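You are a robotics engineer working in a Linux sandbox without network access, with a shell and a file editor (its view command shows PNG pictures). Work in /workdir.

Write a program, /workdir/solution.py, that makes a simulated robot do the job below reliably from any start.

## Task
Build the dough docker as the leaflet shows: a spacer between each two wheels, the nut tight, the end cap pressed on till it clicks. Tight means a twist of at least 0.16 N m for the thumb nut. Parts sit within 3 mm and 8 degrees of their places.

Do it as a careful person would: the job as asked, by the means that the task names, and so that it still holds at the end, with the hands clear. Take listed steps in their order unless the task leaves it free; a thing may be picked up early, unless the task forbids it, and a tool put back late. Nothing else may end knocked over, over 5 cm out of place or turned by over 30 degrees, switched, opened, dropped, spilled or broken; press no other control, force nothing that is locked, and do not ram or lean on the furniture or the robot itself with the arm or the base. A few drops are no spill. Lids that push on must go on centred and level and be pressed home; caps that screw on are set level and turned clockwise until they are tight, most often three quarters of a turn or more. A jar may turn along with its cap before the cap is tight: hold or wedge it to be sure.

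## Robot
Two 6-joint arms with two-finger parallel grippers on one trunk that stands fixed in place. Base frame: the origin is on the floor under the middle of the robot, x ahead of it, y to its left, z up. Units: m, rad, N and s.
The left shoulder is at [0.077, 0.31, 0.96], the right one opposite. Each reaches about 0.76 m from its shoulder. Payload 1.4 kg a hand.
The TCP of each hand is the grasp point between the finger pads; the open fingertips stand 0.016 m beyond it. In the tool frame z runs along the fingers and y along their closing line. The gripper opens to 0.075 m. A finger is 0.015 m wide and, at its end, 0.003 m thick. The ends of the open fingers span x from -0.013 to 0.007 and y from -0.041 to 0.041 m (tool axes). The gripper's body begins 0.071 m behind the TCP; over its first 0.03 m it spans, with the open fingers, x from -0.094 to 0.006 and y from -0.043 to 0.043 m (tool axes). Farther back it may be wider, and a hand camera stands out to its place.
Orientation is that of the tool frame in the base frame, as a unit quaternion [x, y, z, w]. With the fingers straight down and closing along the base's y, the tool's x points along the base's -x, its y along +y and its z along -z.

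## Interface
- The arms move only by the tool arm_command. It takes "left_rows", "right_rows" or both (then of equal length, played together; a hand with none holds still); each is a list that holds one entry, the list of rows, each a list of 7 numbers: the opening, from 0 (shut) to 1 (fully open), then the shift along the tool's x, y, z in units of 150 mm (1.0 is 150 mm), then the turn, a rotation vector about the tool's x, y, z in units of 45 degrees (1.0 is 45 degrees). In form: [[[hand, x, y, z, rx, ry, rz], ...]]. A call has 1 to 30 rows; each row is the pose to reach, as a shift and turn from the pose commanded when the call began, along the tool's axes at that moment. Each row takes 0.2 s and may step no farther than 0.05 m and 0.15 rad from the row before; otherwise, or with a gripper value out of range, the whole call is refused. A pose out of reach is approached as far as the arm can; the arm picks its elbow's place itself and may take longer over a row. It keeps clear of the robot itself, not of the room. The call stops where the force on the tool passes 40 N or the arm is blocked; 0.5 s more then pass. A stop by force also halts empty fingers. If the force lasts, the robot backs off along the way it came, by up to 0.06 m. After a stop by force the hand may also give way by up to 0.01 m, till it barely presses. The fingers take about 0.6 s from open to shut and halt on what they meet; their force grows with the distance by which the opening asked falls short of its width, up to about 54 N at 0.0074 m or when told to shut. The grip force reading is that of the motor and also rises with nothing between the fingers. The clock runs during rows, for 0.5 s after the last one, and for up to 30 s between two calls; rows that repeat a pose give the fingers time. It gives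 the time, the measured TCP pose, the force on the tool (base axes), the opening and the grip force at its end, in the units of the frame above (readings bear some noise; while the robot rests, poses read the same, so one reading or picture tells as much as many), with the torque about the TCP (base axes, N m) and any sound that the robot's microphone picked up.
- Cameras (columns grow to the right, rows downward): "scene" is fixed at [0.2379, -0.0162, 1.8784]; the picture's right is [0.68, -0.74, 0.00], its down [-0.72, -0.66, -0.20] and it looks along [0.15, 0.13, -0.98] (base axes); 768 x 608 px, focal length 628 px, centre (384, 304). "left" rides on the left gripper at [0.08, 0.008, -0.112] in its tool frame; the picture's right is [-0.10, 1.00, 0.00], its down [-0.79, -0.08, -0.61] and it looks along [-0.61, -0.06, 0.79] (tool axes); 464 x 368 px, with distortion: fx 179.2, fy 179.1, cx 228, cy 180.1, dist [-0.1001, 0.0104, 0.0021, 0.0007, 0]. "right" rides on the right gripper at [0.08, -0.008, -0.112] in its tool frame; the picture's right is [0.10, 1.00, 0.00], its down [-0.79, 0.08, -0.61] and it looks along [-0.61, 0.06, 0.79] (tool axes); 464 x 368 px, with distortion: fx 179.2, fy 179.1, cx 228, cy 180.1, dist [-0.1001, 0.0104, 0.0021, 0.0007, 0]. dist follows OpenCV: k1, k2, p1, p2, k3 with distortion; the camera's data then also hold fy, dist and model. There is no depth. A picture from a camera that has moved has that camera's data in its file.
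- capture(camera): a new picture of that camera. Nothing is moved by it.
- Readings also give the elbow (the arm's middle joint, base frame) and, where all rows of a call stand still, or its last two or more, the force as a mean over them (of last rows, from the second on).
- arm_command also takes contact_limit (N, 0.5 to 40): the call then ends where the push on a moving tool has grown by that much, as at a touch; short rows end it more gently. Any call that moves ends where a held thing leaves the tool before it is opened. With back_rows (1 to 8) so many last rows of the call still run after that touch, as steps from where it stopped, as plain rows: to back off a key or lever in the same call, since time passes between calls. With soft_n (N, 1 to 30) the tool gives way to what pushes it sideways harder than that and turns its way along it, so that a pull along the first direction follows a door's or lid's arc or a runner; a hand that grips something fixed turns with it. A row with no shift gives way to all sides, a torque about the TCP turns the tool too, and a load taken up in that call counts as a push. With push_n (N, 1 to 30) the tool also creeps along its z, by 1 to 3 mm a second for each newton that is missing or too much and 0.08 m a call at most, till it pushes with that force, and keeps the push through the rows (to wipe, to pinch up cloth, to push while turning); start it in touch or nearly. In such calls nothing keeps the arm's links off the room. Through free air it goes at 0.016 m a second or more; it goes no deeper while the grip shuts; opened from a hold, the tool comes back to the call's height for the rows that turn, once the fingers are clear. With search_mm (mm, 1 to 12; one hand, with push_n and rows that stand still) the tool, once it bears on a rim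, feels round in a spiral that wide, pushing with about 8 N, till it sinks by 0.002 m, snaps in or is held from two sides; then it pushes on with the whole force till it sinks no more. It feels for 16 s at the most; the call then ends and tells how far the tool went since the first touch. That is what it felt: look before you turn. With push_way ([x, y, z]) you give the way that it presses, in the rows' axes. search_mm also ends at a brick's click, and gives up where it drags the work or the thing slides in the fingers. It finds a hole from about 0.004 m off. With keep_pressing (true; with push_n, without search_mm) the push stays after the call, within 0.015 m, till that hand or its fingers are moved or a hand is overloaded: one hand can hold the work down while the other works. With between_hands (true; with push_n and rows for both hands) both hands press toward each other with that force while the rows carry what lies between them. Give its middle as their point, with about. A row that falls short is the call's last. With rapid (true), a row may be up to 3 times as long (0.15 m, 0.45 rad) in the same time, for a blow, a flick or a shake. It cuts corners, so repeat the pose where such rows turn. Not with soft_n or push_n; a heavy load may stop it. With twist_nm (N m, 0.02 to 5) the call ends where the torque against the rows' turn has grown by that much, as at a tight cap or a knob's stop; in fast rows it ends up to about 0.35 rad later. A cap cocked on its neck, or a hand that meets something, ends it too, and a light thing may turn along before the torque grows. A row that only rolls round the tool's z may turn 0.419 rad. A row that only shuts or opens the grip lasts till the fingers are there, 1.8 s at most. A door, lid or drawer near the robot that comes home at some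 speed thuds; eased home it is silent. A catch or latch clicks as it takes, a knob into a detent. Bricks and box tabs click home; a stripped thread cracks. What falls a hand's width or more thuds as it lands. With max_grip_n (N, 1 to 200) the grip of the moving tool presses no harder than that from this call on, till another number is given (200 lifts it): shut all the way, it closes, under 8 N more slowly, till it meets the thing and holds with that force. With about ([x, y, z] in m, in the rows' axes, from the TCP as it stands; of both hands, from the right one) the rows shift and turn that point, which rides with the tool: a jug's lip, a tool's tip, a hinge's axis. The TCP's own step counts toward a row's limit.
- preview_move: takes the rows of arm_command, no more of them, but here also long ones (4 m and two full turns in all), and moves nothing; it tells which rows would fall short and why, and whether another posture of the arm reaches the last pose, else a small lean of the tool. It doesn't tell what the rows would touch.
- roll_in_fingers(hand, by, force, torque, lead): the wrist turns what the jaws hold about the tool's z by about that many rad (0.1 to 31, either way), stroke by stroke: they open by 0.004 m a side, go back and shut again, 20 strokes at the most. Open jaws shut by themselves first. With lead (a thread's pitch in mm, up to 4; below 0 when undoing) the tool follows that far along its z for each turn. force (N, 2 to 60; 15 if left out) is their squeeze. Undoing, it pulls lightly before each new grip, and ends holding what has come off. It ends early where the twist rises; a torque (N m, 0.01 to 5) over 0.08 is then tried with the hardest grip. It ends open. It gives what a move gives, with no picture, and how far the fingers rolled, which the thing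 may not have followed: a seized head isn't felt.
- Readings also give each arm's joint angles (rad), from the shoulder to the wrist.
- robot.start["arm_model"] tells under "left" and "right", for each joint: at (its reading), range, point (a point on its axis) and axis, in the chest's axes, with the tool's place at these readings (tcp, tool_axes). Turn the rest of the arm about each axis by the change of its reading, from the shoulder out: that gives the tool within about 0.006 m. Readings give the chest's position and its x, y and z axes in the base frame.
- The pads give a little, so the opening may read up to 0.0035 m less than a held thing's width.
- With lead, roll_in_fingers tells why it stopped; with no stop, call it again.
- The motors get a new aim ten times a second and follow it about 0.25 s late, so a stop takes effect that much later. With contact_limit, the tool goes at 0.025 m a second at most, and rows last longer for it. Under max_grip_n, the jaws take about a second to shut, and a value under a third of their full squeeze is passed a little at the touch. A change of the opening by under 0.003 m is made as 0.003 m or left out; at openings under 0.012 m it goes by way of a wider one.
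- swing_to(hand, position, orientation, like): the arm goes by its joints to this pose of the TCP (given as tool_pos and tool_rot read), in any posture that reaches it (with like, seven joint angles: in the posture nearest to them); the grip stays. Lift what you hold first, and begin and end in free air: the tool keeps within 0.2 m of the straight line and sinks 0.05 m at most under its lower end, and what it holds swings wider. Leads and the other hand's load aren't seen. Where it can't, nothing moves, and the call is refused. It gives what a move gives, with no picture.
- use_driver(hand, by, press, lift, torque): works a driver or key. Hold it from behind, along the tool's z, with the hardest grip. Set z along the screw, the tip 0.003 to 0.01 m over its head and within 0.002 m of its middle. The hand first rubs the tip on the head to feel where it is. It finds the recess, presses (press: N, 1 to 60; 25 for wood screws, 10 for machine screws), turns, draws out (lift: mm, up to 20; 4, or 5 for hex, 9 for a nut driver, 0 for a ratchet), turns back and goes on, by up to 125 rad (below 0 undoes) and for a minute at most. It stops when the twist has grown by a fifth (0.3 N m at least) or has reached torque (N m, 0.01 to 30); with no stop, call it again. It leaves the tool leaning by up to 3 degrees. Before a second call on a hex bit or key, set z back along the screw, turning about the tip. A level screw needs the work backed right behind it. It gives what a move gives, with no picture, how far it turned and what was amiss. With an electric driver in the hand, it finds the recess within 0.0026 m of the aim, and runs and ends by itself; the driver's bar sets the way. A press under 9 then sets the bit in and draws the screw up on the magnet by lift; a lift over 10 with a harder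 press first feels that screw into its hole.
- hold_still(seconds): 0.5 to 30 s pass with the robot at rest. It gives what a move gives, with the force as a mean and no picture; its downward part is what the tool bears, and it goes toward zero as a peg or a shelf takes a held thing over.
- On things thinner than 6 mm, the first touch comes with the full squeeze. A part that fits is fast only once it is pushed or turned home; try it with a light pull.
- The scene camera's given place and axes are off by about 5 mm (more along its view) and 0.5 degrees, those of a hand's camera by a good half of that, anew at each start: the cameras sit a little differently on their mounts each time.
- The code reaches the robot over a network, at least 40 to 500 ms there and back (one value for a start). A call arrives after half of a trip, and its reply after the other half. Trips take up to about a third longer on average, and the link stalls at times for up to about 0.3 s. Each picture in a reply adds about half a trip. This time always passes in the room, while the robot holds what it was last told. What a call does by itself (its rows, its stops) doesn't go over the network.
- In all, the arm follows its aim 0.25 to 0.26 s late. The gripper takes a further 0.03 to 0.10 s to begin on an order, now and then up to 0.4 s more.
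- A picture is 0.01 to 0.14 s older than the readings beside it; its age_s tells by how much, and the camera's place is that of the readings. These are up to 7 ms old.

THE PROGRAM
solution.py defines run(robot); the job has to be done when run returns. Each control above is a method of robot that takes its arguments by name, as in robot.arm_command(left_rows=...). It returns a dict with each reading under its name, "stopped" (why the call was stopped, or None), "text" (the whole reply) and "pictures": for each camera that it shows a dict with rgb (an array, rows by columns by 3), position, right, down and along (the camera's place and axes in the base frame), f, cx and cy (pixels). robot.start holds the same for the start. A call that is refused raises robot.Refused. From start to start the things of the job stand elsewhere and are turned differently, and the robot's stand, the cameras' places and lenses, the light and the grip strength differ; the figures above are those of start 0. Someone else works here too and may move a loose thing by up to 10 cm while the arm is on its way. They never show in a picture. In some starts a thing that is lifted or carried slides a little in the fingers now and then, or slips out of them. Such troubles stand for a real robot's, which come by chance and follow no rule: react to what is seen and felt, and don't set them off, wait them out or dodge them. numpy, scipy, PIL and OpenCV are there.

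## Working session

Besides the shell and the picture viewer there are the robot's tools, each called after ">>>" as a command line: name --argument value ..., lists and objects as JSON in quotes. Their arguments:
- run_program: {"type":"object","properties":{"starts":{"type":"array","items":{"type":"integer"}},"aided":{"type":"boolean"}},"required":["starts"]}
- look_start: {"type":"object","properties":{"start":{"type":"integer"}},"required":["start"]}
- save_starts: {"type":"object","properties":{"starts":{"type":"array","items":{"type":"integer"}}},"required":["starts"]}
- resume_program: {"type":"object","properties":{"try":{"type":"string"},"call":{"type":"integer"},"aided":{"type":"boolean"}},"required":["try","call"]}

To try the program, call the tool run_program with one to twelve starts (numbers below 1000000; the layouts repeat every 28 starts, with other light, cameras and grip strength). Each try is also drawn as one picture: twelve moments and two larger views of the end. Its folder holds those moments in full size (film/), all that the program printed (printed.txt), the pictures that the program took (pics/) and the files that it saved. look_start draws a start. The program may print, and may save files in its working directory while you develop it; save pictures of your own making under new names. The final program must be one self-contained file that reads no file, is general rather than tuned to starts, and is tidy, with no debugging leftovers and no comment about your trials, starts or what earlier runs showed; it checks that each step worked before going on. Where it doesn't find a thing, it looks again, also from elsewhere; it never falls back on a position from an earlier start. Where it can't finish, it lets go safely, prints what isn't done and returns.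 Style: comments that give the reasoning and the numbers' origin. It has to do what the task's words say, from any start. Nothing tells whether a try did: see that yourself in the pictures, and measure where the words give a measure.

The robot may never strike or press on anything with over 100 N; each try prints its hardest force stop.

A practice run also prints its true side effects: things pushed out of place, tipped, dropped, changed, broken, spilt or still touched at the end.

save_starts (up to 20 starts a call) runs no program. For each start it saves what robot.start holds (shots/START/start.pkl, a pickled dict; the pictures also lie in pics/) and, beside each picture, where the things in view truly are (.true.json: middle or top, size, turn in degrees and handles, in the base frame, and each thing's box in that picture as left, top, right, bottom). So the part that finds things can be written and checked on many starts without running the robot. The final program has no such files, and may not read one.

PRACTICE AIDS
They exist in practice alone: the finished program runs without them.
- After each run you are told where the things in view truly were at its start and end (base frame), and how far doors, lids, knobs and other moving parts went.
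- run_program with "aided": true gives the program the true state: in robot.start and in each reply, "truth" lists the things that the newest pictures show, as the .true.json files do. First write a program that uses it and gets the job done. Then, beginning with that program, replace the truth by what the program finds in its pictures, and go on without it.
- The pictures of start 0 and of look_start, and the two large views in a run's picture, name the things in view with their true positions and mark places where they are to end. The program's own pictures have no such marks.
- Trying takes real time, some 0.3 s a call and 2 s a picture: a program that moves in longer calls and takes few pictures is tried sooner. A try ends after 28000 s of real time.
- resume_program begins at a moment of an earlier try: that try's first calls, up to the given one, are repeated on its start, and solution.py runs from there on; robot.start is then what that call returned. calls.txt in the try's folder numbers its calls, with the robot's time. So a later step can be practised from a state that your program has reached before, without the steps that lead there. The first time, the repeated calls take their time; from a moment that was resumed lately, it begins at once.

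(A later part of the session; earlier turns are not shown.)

View /workdir/w/a.png

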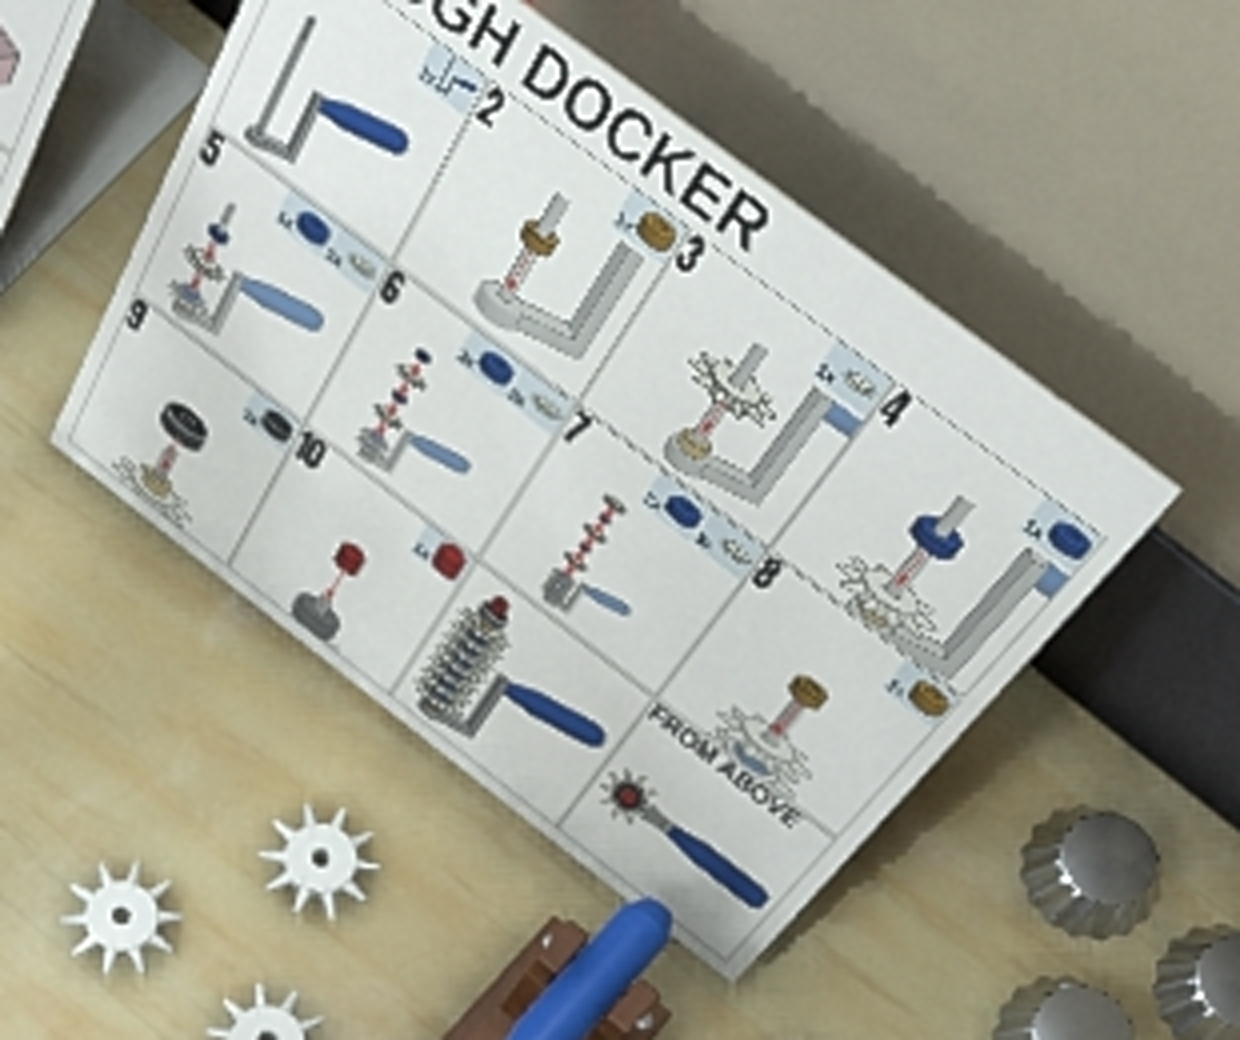

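View /workdir/w/b.png

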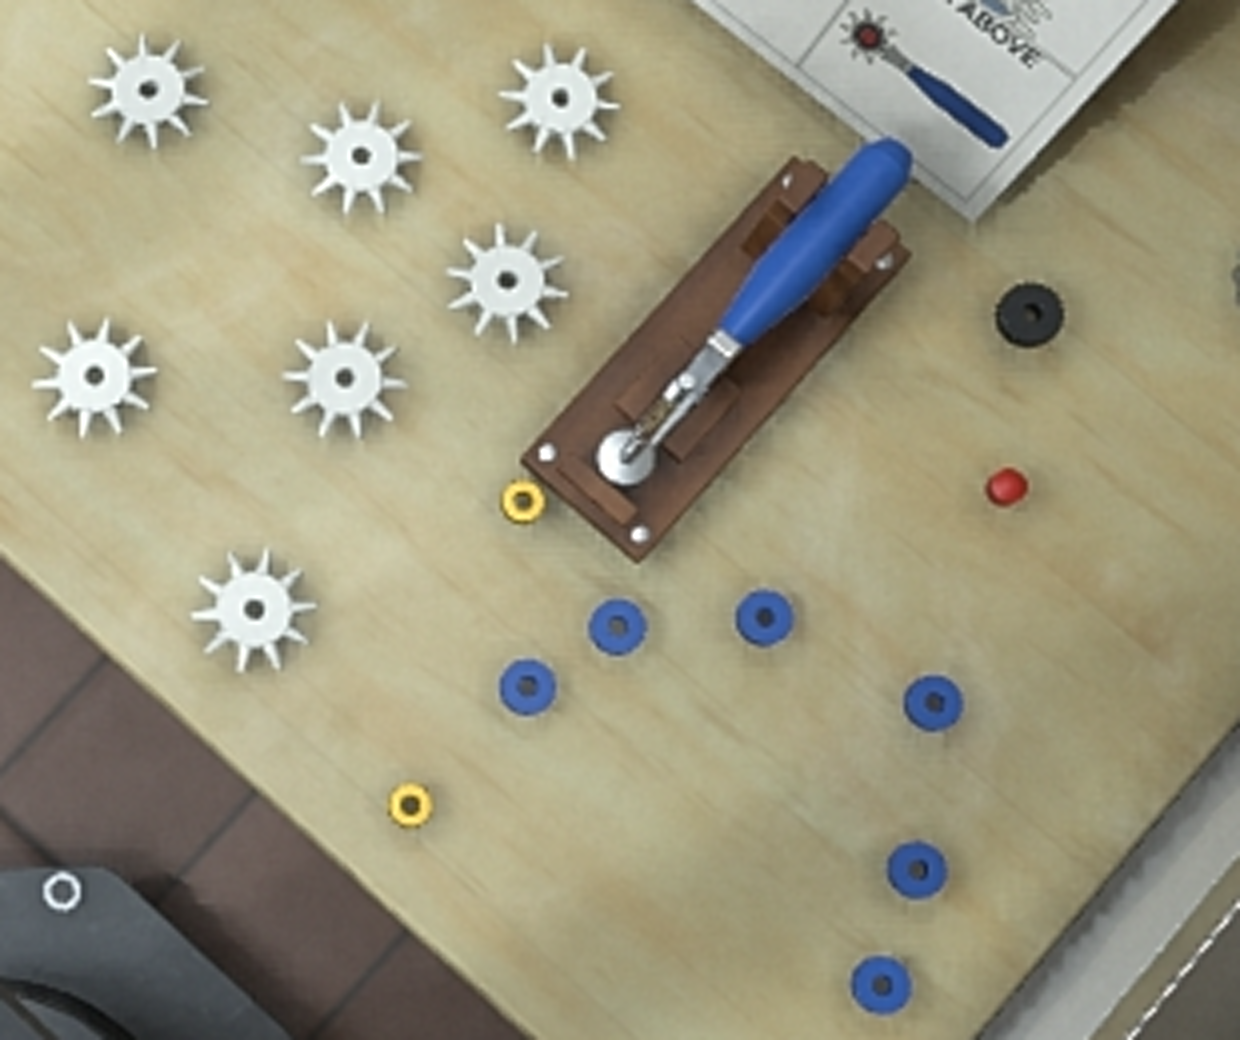

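View /workdir/w/m0.jpg

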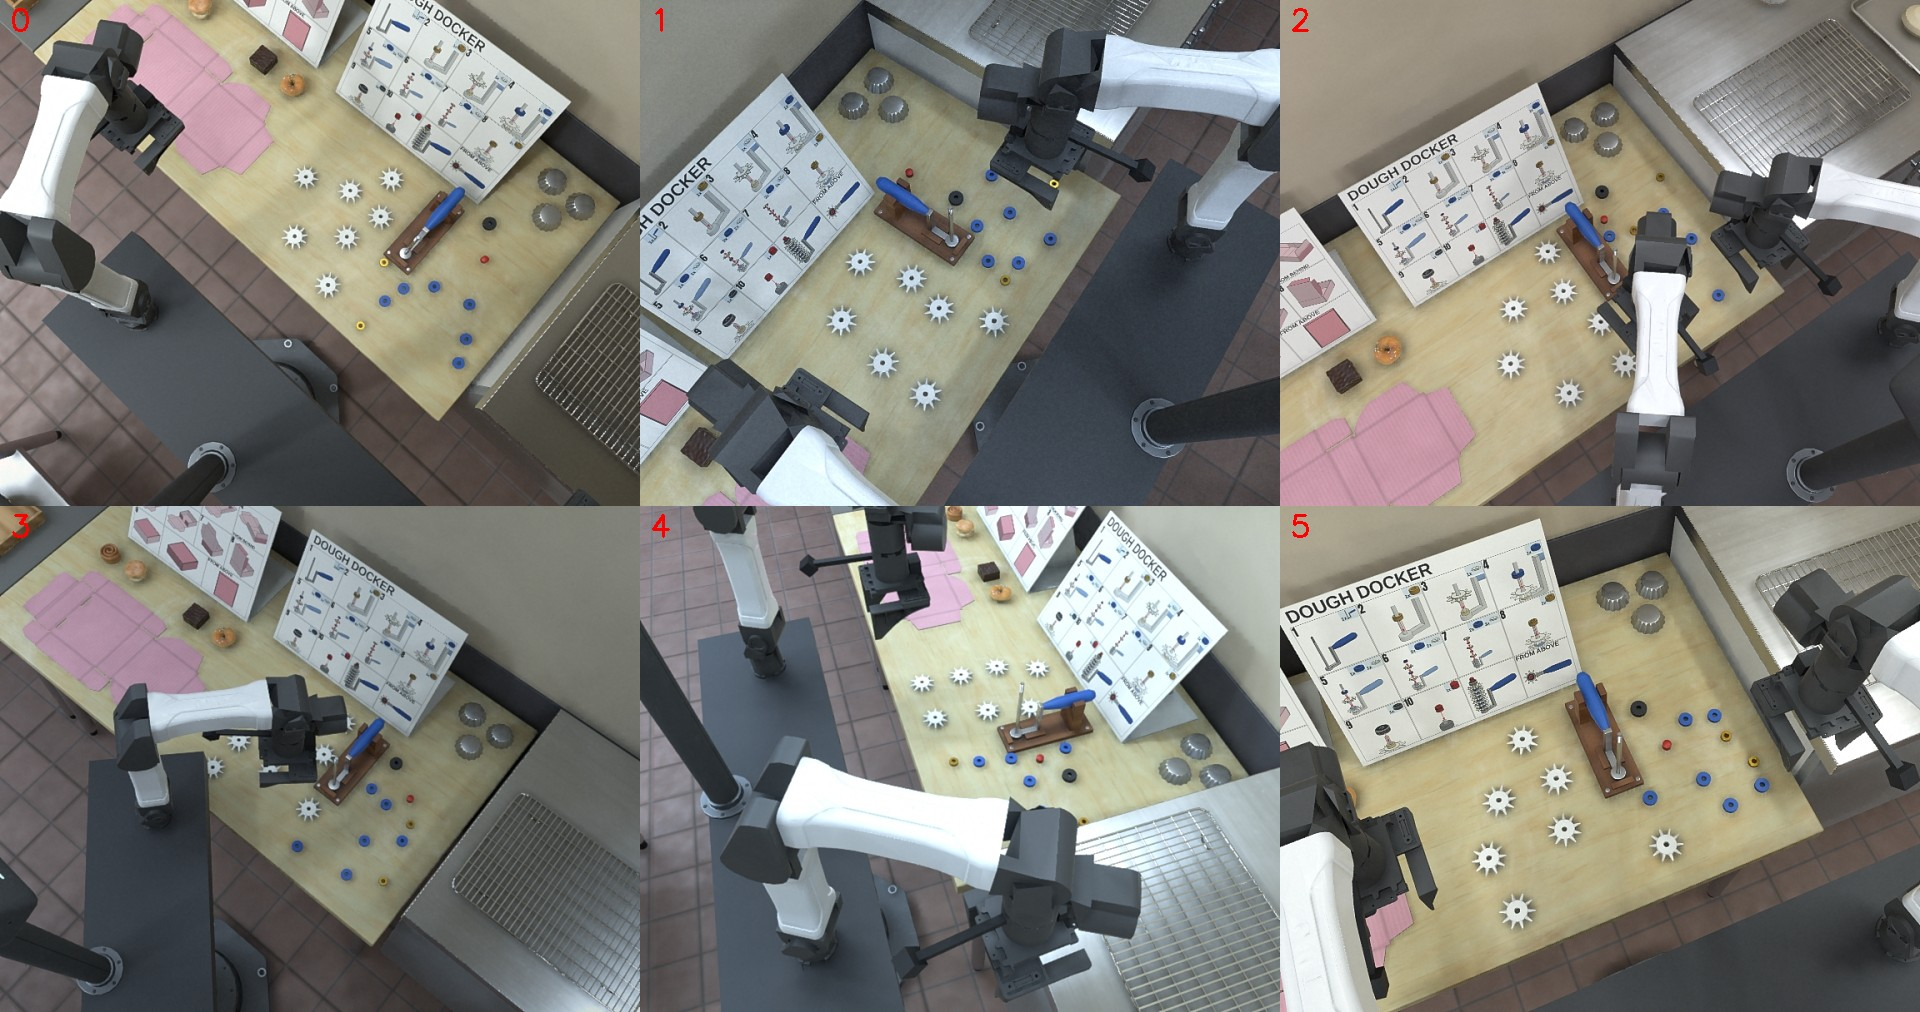

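View /workdir/w/m6.jpg

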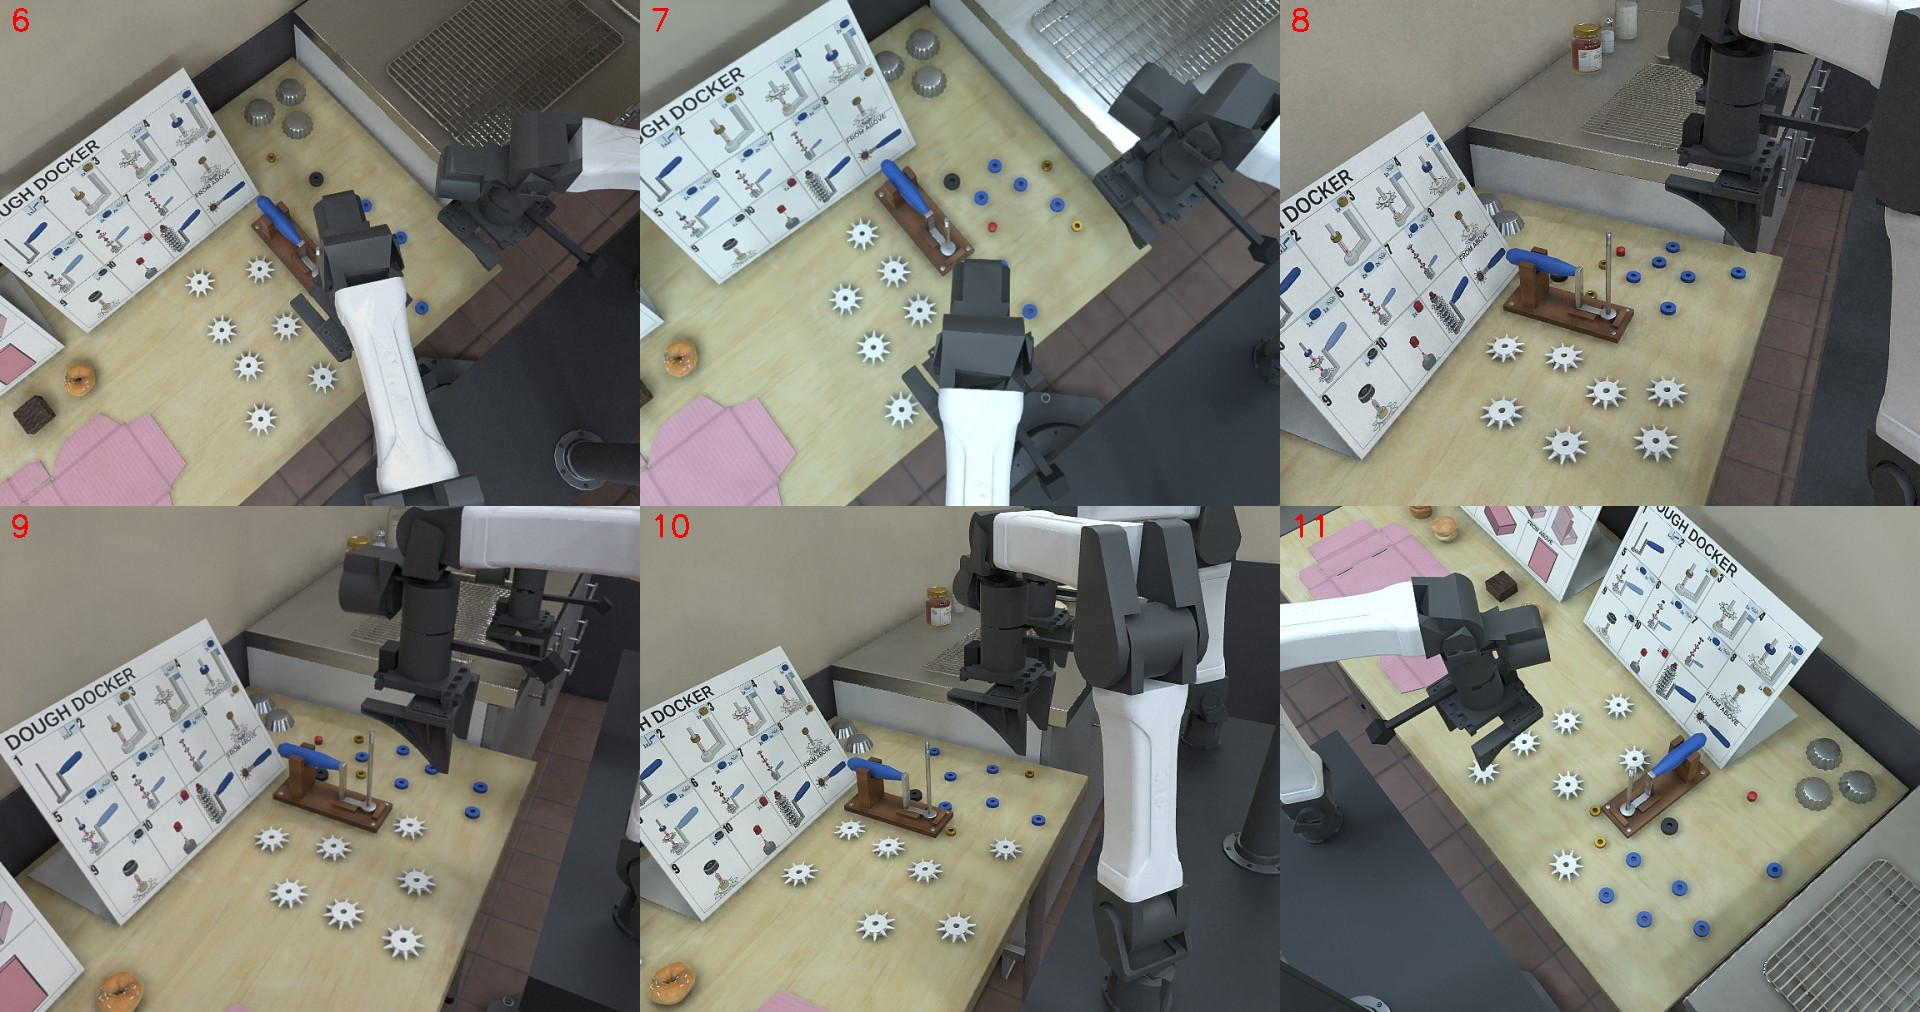

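View /workdir/w/m12.jpg

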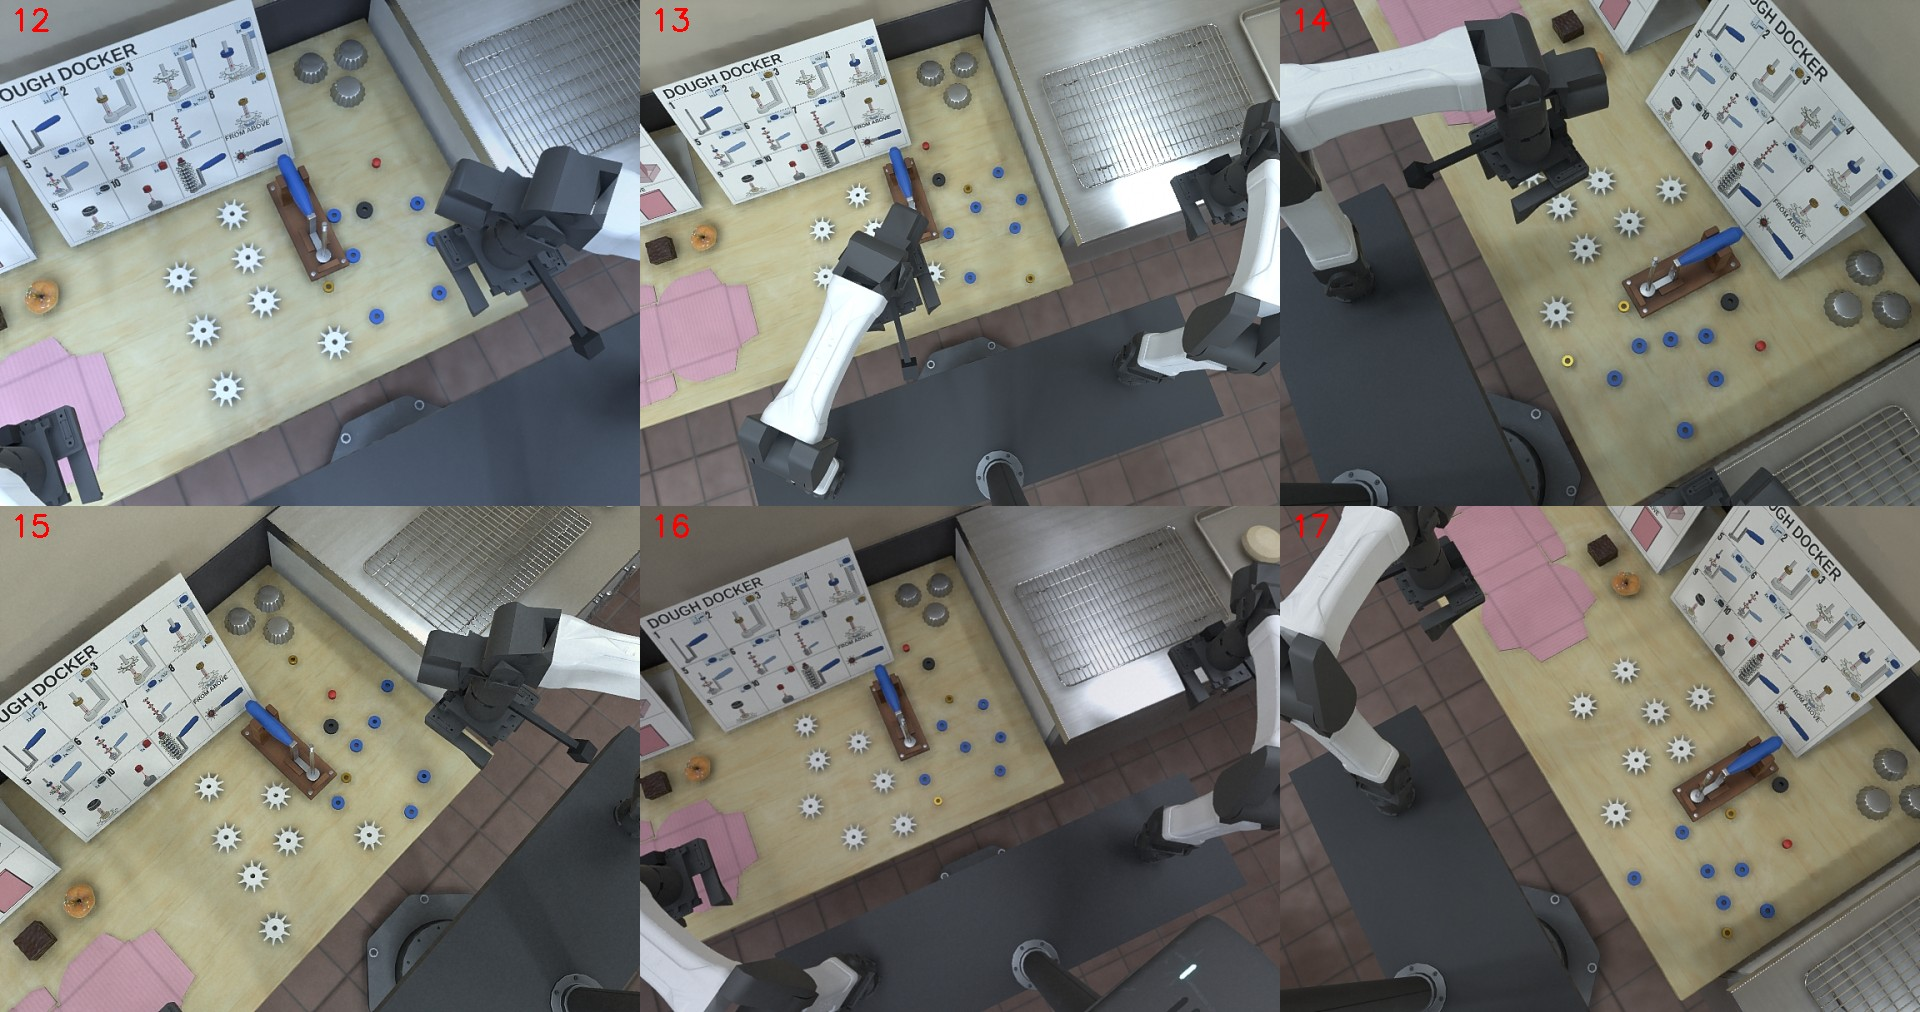

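```bash
cd /workdir; cat > w/tab.py <<'E'
import pickle,json,numpy as np,collections
np.set_printoptions(precision=3,suppress=True,linewidth=200)
for s in range(28):
    d=pickle.load(open(f'shots/{s}/start.pkl','rb'))
    am=d['arm_model']
    sc=d['pictures']['scene']
    th={}
    for c in('scene','left','right'):
        for t in json.load(open(f'shots/{s}/pics/000_{c}.true.json'))['things']:
            th[(t['name'],tuple(t['centre']))]=t
    cnt=collections.Counter(k[0] for k in th)
    P=np.array([k[1] for k in th])
    print(s,'chest',d['chest position'],'L',am['left']['point'][0],'R',am['right']['point'][0],'cam',sc['position'],sc['f'],sc['rgb'].shape[:2],'hf',d['pictures']['left']['f'],d['pictures']['left']['rgb'].shape[:2])
    print('    ',dict(cnt),P.min(0),P.max(0), d['left_tool_pos'],d['right_tool_pos'])
E
python3 w/tab.py
```

```text
0 chest [0.0, 0.0001, 0.9599] L [0.06, 0.3, -0.0409] R [0.06, -0.3, -0.0409] cam [ 0.238 -0.016  1.878] 628.5 (608, 768) hf 179.2 (368, 464)
     {'brass bush': 2, 'pin wheel': 7, 'blue spacer': 6, 'thumb nut': 1} [ 0.339 -0.237  0.744] [0.7   0.28  0.746] [0.2674, 0.454, 1.0221] [0.2545, -0.4679, 1.0217]
1 chest [0.0001, 0.0, 0.96] L [0.06, 0.3, -0.0409] R [0.06, -0.3, -0.0409] cam [0.174 0.221 1.797] 693.8 (608, 768) hf 179.2 (368, 464)
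     {'brass bush': 2, 'pin wheel': 7, 'blue spacer': 6, 'thumb nut': 1} [ 0.267 -0.323  0.744] [0.543 0.16  0.746] [0.3059, 0.2986, 1.0216] [0.2758, -0.1876, 1.0228]
2 chest [0.0001, 0.0001, 0.96] L [0.06, 0.3, -0.0409] R [0.06, -0.3, -0.0409] cam [0.066 0.367 2.107] 835.2 (608, 768) hf 179.2 (368, 464)
     {'brass bush': 2, 'pin wheel': 7, 'blue spacer': 6, 'thumb nut': 1} [ 0.309 -0.178  0.744] [0.655 0.318 0.746] [0.2528, 0.1014, 1.0237] [0.2529, -0.1037, 1.023]
3 chest [-0.0, -0.0002, 0.9599] L [0.06, 0.3, -0.0409] R [0.06, -0.3, -0.0409] cam [ 0.334 -0.18   2.232] 835.2 (608, 768) hf 179.2 (368, 464)
     {'brass bush': 2, 'pin wheel': 7, 'blue spacer': 6, 'thumb nut': 1} [0.168 0.142 0.744] [0.599 0.567 0.746] [0.2921, 0.3224, 1.024] [0.3972, -0.2997, 0.8839]
4 chest [0.0001, 0.0001, 0.9597] L [0.06, 0.3, -0.0409] R [0.06, -0.3, -0.0409] cam [ 0.186 -0.617  1.691] 675.2 (608, 768) hf 179.2 (368, 464)
     {'brass bush': 2, 'pin wheel': 7, 'blue spacer': 6, 'thumb nut': 1} [ 0.372 -0.184  0.744] [0.643 0.264 0.746] [0.2786, 0.1839, 1.0231] [0.2752, -0.4427, 1.0202]
5 chest [-0.0001, -0.0001, 0.96] L [0.06, 0.3, -0.0409] R [0.06, -0.3, -0.0409] cam [0.085 0.123 1.771] 770.5 (608, 768) hf 179.2 (368, 464)
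     {'brass bush': 2, 'pin wheel': 7, 'blue spacer': 6, 'thumb nut': 1} [ 0.318 -0.28   0.744] [0.598 0.201 0.746] [0.3061, 0.3018, 1.0221] [0.3043, -0.2521, 1.0232]
6 chest [0.0003, -0.0, 0.9599] L [0.06, 0.3, -0.0409] R [0.06, -0.3, -0.0409] cam [0.24  0.286 1.81 ] 689.5 (608, 768) hf 179.2 (368, 464)
     {'brass bush': 2, 'pin wheel': 7, 'blue spacer': 6, 'thumb nut': 1} [ 0.296 -0.073  0.744] [0.725 0.349 0.746] [0.3004, 0.1474, 1.0236] [0.2613, -0.0806, 1.0235]
7 chest [-0.0001, -0.0, 0.96] L [0.06, 0.3, -0.0409] R [0.06, -0.3, -0.0409] cam [0.291 0.118 1.77 ] 738.7 (608, 768) hf 179.2 (368, 464)
     {'brass bush': 2, 'pin wheel': 7, 'blue spacer': 6, 'thumb nut': 1} [ 0.35  -0.289  0.744] [0.638 0.174 0.746] [0.2669, 0.0683, 1.0237] [0.3117, -0.2421, 1.0229]
8 chest [0.0, -0.0, 0.9602] L [0.06, 0.3, -0.0409] R [0.06, -0.3, -0.0409] cam [0.192 0.689 1.418] 769.2 (608, 768) hf 179.2 (368, 464)
     {'brass bush': 2, 'pin wheel': 7, 'blue spacer': 6, 'thumb nut': 1} [ 0.313 -0.229  0.744] [0.59  0.232 0.746] [0.2655, 0.0627, 1.0232] [0.2973, -0.1507, 1.023]
9 chest [0.0, -0.0, 0.96] L [0.06, 0.3, -0.0409] R [0.06, -0.3, -0.0409] cam [0.17  0.885 1.436] 762.2 (608, 768) hf 179.2 (368, 464)
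     {'brass bush': 2, 'pin wheel': 7, 'blue spacer': 6, 'thumb nut': 1} [ 0.316 -0.049  0.744] [0.59  0.367 0.746] [0.3117, 0.2889, 1.0231] [0.3003, -0.2456, 0.8842]
10 chest [0.0001, -0.0001, 0.96] L [0.06, 0.3, -0.0409] R [0.06, -0.3, -0.0409] cam [0.054 0.728 1.379] 687.8 (608, 768) hf 179.2 (368, 464)
     {'brass bush': 2, 'pin wheel': 7, 'blue spacer': 6, 'thumb nut': 1} [ 0.293 -0.23   0.744] [0.594 0.252 0.746] [0.2599, 0.0828, 1.0237] [0.3018, -0.1434, 1.0231]
11 chest [0.0, -0.0002, 0.9599] L [0.06, 0.3, -0.0409] R [0.06, -0.3, -0.0409] cam [ 0.108 -0.294  1.853] 835.2 (608, 768) hf 179.2 (368, 464)
     {'brass bush': 2, 'pin wheel': 7, 'blue spacer': 6, 'thumb nut': 1} [ 0.327 -0.185  0.744] [0.602 0.275 0.746] [0.28, 0.184, 1.023] [0.2747, -0.4436, 1.0232]
12 chest [0.0, 0.0002, 0.9599] L [0.06, 0.3, -0.0409] R [0.06, -0.3, -0.0409] cam [0.177 0.198 1.787] 763.1 (608, 768) hf 179.2 (368, 464)
     {'brass bush': 2, 'pin wheel': 7, 'blue spacer': 6, 'thumb nut': 1} [ 0.33  -0.187  0.744] [0.609 0.285 0.746] [0.2468, 0.4758, 1.0223] [0.2564, -0.0961, 1.0232]
13 chest [-0.0, 0.0001, 0.9602] L [0.06, 0.3, -0.0409] R [0.06, -0.3, -0.0409] cam [0.18  0.004 1.906] 647.8 (608, 768) hf 179.2 (368, 464)
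     {'brass bush': 2, 'pin wheel': 7, 'blue spacer': 6, 'thumb nut': 1} [ 0.291 -0.238  0.744] [0.59  0.224 0.746] [0.2649, 0.0609, 1.0232] [0.2469, -0.4759, 1.0216]
14 chest [-0.0001, -0.0001, 0.9601] L [0.06, 0.3, -0.0409] R [0.06, -0.3, -0.0409] cam [ 0.26  -0.136  1.778] 757.8 (608, 768) hf 179.2 (368, 464)
     {'brass bush': 2, 'pin wheel': 7, 'blue spacer': 6, 'thumb nut': 1} [ 0.298 -0.126  0.744] [0.604 0.395 0.746] [0.3133, 0.2415, 1.0232] [0.2968, -0.2466, 0.8845]
15 chest [0.0001, -0.0, 0.9599] L [0.06, 0.3, -0.0409] R [0.06, -0.3, -0.0409] cam [0.263 0.232 1.812] 700.8 (608, 768) hf 179.2 (368, 464)
     {'brass bush': 2, 'pin wheel': 7, 'blue spacer': 6, 'thumb nut': 1} [ 0.34  -0.244  0.744] [0.727 0.244 0.746] [0.2752, 0.4432, 1.0229] [0.2961, -0.1536, 1.0237]
16 chest [0.0001, -0.0001, 0.9601] L [0.06, 0.3, -0.0409] R [0.06, -0.3, -0.0409] cam [0.136 0.076 1.847] 610.3 (608, 768) hf 179.2 (368, 464)
     {'brass bush': 2, 'pin wheel': 7, 'blue spacer': 6, 'thumb nut': 1} [ 0.306 -0.145  0.744] [0.635 0.304 0.746] [0.2592, 0.4638, 1.0214] [0.2627, -0.4582, 1.0206]
17 chest [-0.0002, -0.0001, 0.9602] L [0.06, 0.3, -0.0409] R [0.06, -0.3, -0.0409] cam [ 0.224 -0.106  1.876] 746.5 (608, 768) hf 179.2 (368, 464)
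     {'brass bush': 2, 'pin wheel': 7, 'blue spacer': 6, 'thumb nut': 1} [ 0.342 -0.187  0.744] [0.669 0.34  0.746] [0.2503, 0.4715, 1.0207] [0.2715, -0.4491, 1.0212]
18 chest [-0.0001, 0.0001, 0.9599] L [0.06, 0.3, -0.0409] R [0.06, -0.3, -0.0409] cam [ 0.245 -0.108  1.889] 648.6 (608, 768) hf 179.2 (368, 464)
     {'brass bush': 2, 'pin wheel': 7, 'blue spacer': 6, 'thumb nut': 1} [ 0.365 -0.287  0.744] [0.709 0.171 0.746] [0.2887, 0.4244, 1.0218] [0.2303, -0.4958, 1.0223]
19 chest [0.0002, 0.0001, 0.96] L [0.06, 0.3, -0.0409] R [0.06, -0.3, -0.0409] cam [0.215 0.134 1.824] 760.7 (608, 768) hf 179.2 (368, 464)
     {'brass bush': 2, 'pin wheel': 7, 'blue spacer': 6, 'thumb nut': 1} [ 0.335 -0.191  0.744] [0.645 0.242 0.746] [0.2863, 0.1724, 1.0232] [0.259, -0.0873, 1.0233]
20 chest [0.0001, 0.0001, 0.9599] L [0.06, 0.3, -0.0409] R [0.06, -0.3, -0.0409] cam [ 0.194 -0.251  1.845] 711.9 (608, 768) hf 179.2 (368, 464)
     {'brass bush': 2, 'pin wheel': 7, 'blue spacer': 6, 'thumb nut': 1} [ 0.33  -0.266  0.744] [0.599 0.227 0.746] [0.259, 0.0886, 1.0235] [0.2389, -0.4833, 1.0213]
21 chest [-0.0002, -0.0001, 0.96] L [0.06, 0.3, -0.0409] R [0.06, -0.3, -0.0409] cam [0.227 0.673 1.543] 808.1 (608, 768) hf 179.2 (368, 464)
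     {'brass bush': 2, 'pin wheel': 7, 'blue spacer': 6, 'thumb nut': 1} [ 0.315 -0.252  0.744] [0.605 0.26  0.746] [0.2621, 0.0783, 1.0236] [0.2916, -0.1565, 1.0229]
22 chest [-0.0, 0.0001, 0.96] L [0.06, 0.3, -0.0409] R [0.06, -0.3, -0.0409] cam [0.258 0.785 1.336] 745.2 (608, 768) hf 179.2 (368, 464)
     {'brass bush': 2, 'pin wheel': 7, 'blue spacer': 6, 'thumb nut': 1} [ 0.367 -0.241  0.744] [0.641 0.235 0.746] [0.2967, 0.1532, 1.0234] [0.2587, -0.4641, 1.0218]
23 chest [0.0, -0.0001, 0.9599] L [0.06, 0.3, -0.0409] R [0.06, -0.3, -0.0409] cam [0.275 0.232 1.848] 786.1 (608, 768) hf 179.2 (368, 464)
     {'brass bush': 2, 'pin wheel': 7, 'blue spacer': 6, 'thumb nut': 1} [ 0.356 -0.239  0.744] [0.706 0.209 0.746] [0.272, 0.4453, 1.021] [0.2991, -0.1531, 1.0248]
24 chest [-0.0, -0.0002, 0.96] L [0.06, 0.3, -0.0409] R [0.06, -0.3, -0.0409] cam [0.14  1.048 1.561] 835.2 (608, 768) hf 179.2 (368, 464)
     {'brass bush': 2, 'pin wheel': 7, 'blue spacer': 6, 'thumb nut': 1} [ 0.32  -0.216  0.744] [0.666 0.265 0.746] [0.249, 0.1103, 1.0234] [0.248, -0.1131, 1.0235]
25 chest [0.0, 0.0, 0.9601] L [0.06, 0.3, -0.0409] R [0.06, -0.3, -0.0409] cam [-0.115  0.936  1.617] 835.2 (608, 768) hf 179.2 (368, 464)
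     {'brass bush': 2, 'pin wheel': 7, 'blue spacer': 6, 'thumb nut': 1} [ 0.305 -0.222  0.744] [0.601 0.303 0.746] [0.2966, 0.1491, 1.0242] [0.2918, -0.1624, 1.0233]
26 chest [0.0001, 0.0, 0.9599] L [0.06, 0.3, -0.0409] R [0.06, -0.3, -0.0409] cam [0.121 0.337 1.738] 690.8 (608, 768) hf 179.2 (368, 464)
     {'brass bush': 2, 'pin wheel': 7, 'blue spacer': 6, 'thumb nut': 1} [ 0.31  -0.204  0.744] [0.636 0.221 0.746] [0.2688, 0.4521, 1.0202] [0.2555, -0.0983, 1.0236]
27 chest [-0.0, -0.0001, 0.9599] L [0.06, 0.3, -0.0409] R [0.06, -0.3, -0.0409] cam [0.135 0.741 1.399] 805.5 (608, 768) hf 179.2 (368, 464)
     {'brass bush': 2, 'pin wheel': 7, 'blue spacer': 6, 'thumb nut': 1} [ 0.332 -0.27   0.744] [0.591 0.224 0.746] [0.2594, 0.0869, 1.0237] [0.2827, -0.1764, 1.0235]
```

```bash
cd /workdir; cat > w/rect.py <<'E'
import pickle,json,numpy as np,cv2
ims=[]
for s in range(28):
    d=pickle.load(open(f'shots/{s}/start.pkl','rb'))
    sc=d['pictures']['scene']
    ys=np.linspace(0.65,-0.45,440); xs=np.linspace(0.95,0.1,340)
    Y,X=np.meshgrid(ys,xs)
    P=np.stack([X,Y,np.full_like(X,0.745)],-1)-sc['position']
    z=P@sc['along']; u=sc['cx']+sc['f']*(P@sc['right'])/z; v=sc['cy']+sc['f']*(P@sc['down'])/z
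    im=cv2.remap(sc['rgb'][:,:,::-1].copy(),u.astype('f4'),v.astype('f4'),cv2.INTER_LINEAR)
    for c in('scene','left','right'):
        for t in json.load(open(f'shots/{s}/pics/000_{c}.true.json'))['things']:
            x,y,_=t['centre']; cv2.circle(im,(int((0.65-y)/0.0025),int((0.95-x)/0.0025)),2,(255,0,255),-1)
    for y in (0.3,-0.3): cv2.circle(im,(int((0.65-y)/0.0025),339),6,(0,0,255),-1)
    cv2.putText(im,str(s),(10,30),0,1,(0,0,255),2)
    ims.append(im)
for b in (0,16):
    I=ims[b:b+16]
    cv2.imwrite(f'w/r{b}.jpg',np.vstack([np.hstack(I[i:i+4]) for i in range(0,len(I),4)]),[1,90])
E
python3 w/rect.py
```

```text
(no output)
```

View /workdir/w/r0.jpg

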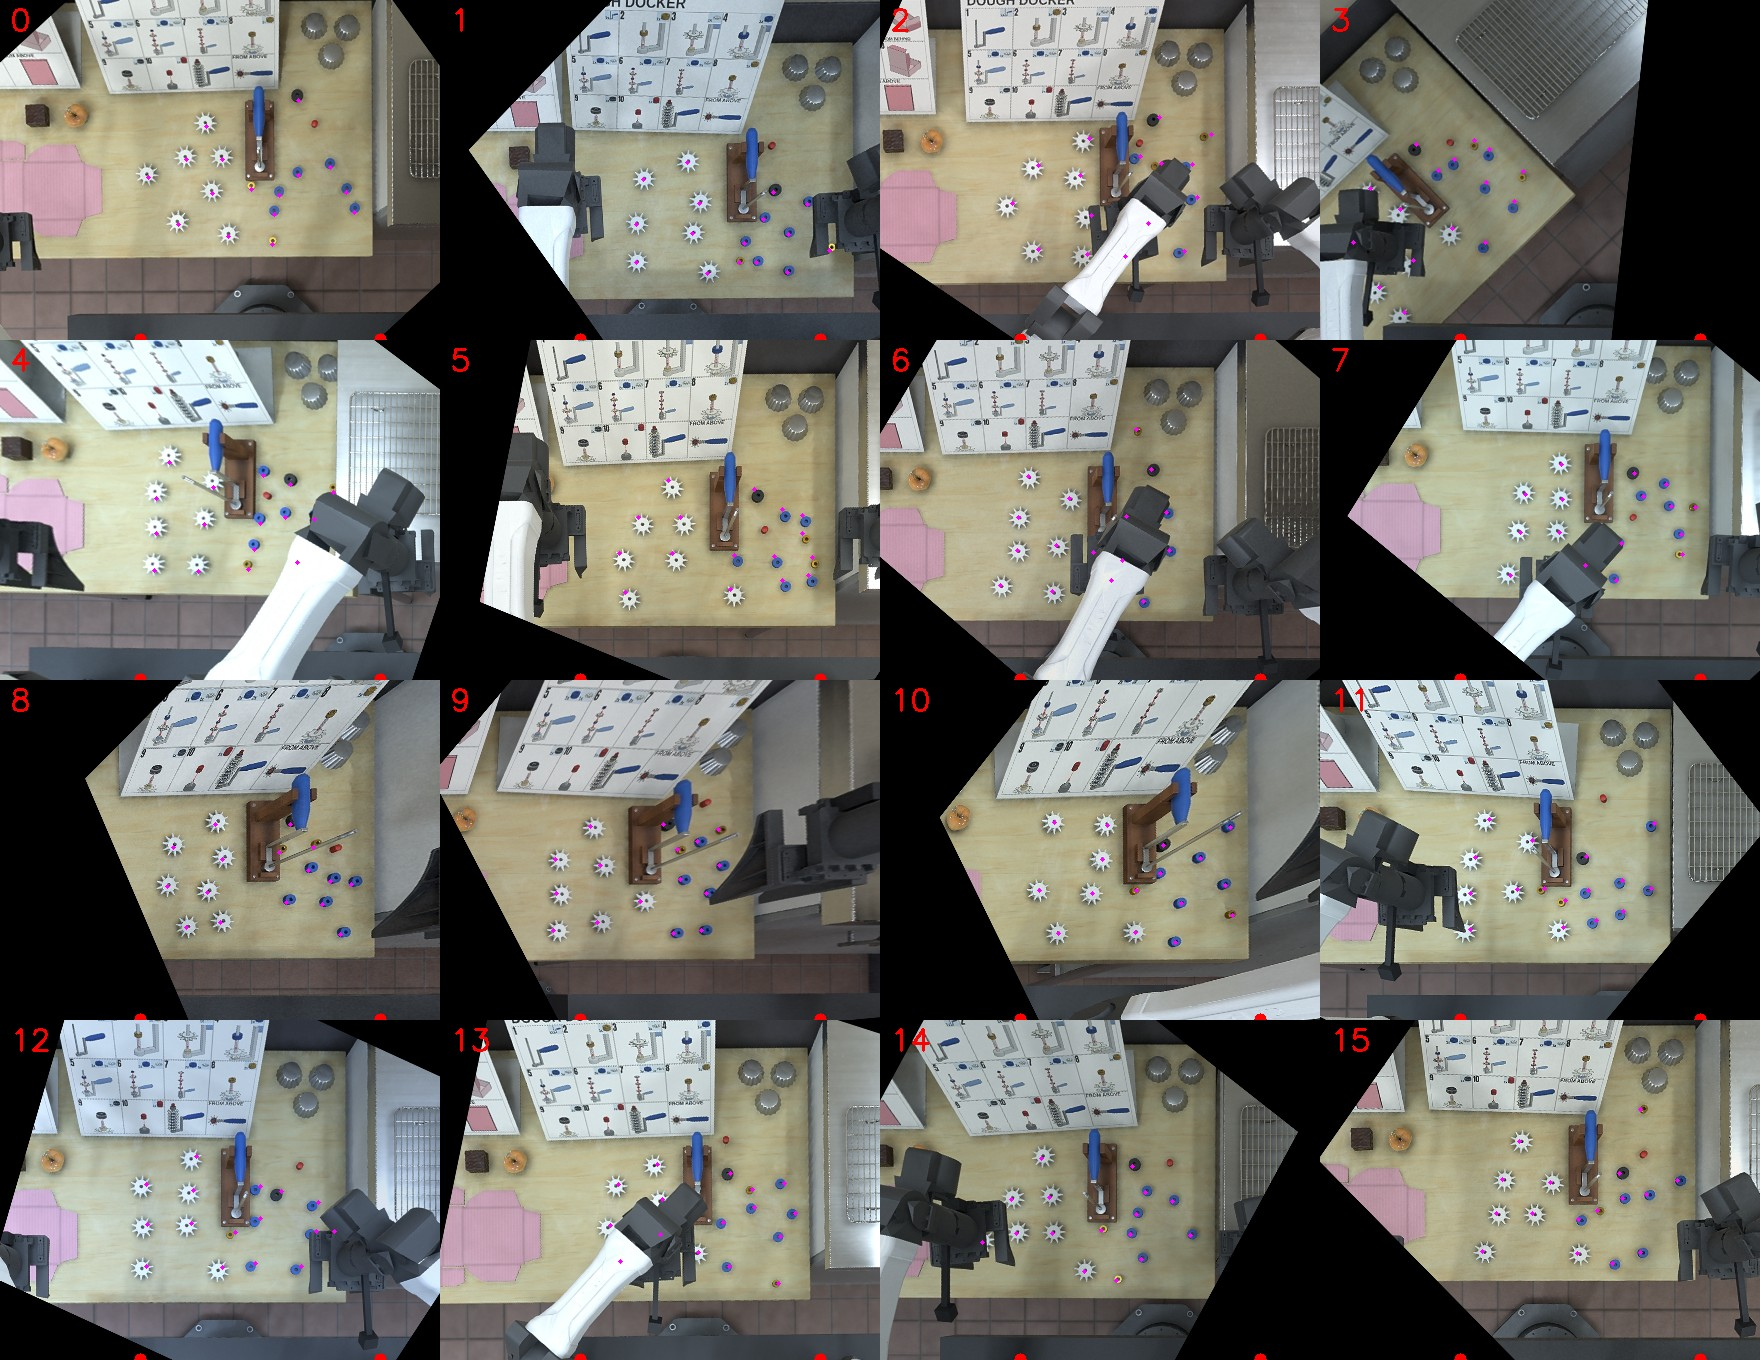

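View /workdir/w/r16.jpg

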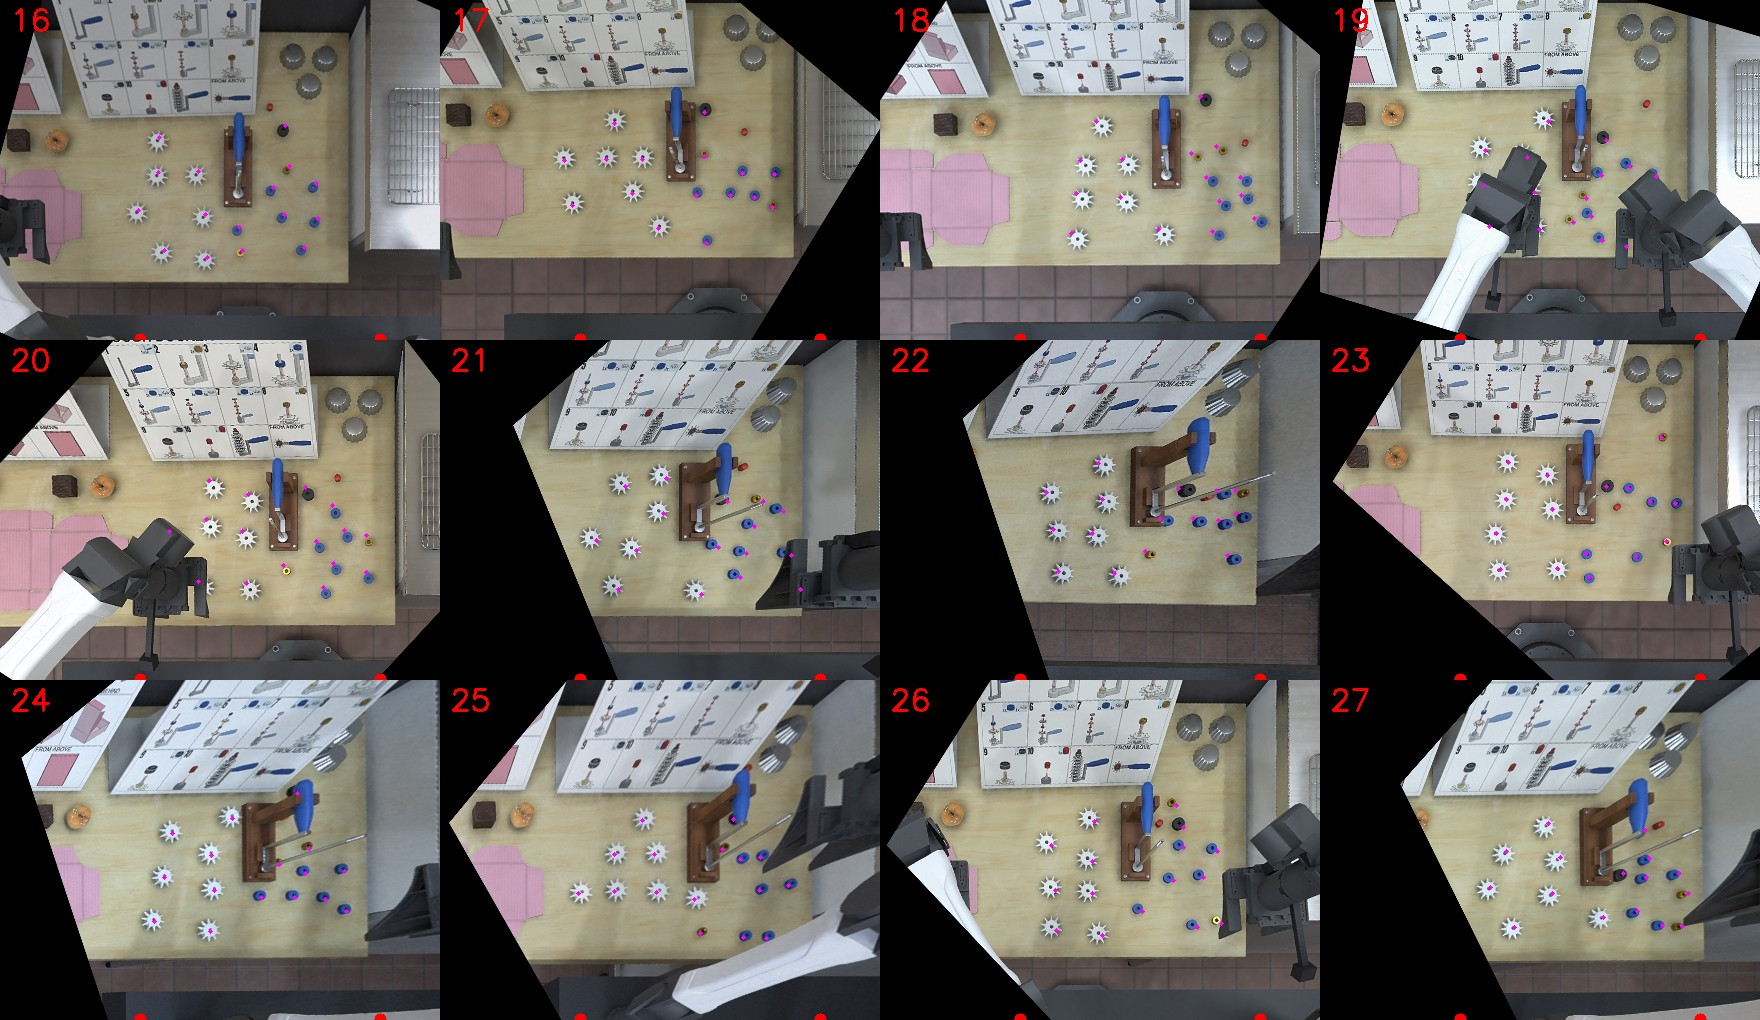

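```bash
cd /workdir; cat > solution.py <<'E'
import numpy as np, pickle, os, sys, time
from scipy.spatial.transform import Rotation as Ro
def run(robot):
    print(os.getcwd(), os.listdir('.'), sys.version, os.path.exists('/workdir/w'))
    print([a for a in dir(robot) if not a.startswith('_')])
    print(robot.start.get('truth'))
    log=[]
    def show(n,r):
        print('==',n); print(r['text']); print(list(r.keys()), list(r.get('pictures',{}).keys())); log.append((n,r))
    q=[0,1,0,0]
    show('swing',robot.swing_to(hand='right',position=[0.42,-0.12,0.95],orientation=q))
    show('cap',robot.capture(camera='right'))
    show('cmd',robot.arm_command(right_rows=[[[1,0,0,0.2,0,0,0],[1,0,0,0.4,0,0,0],[1,0,0,0.6,0,0,0],[1,0,0,0.8,0,0,0]]]))
    show('hold',robot.hold_still(seconds=1))
    show('cap',robot.capture(camera='right'))
    show('prev',robot.preview_move(right_rows=[[[1,-1,0,0,0,0,0],[1,-3,0,0,0,0,0]]]))
    show('swing',robot.swing_to(hand='right',position=[0.42,-0.12,1.0],orientation=q))
    show('swing',robot.swing_to(hand='right',position=[0.50,0.0,0.98],orientation=q))
    show('cap',robot.capture(camera='right'))
    show('cap',robot.capture(camera='scene'))
    print(log[-1][1].get('truth'))
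    pickle.dump(log,open('log.pkl','wb'))
E
```

```text
(no output)
```

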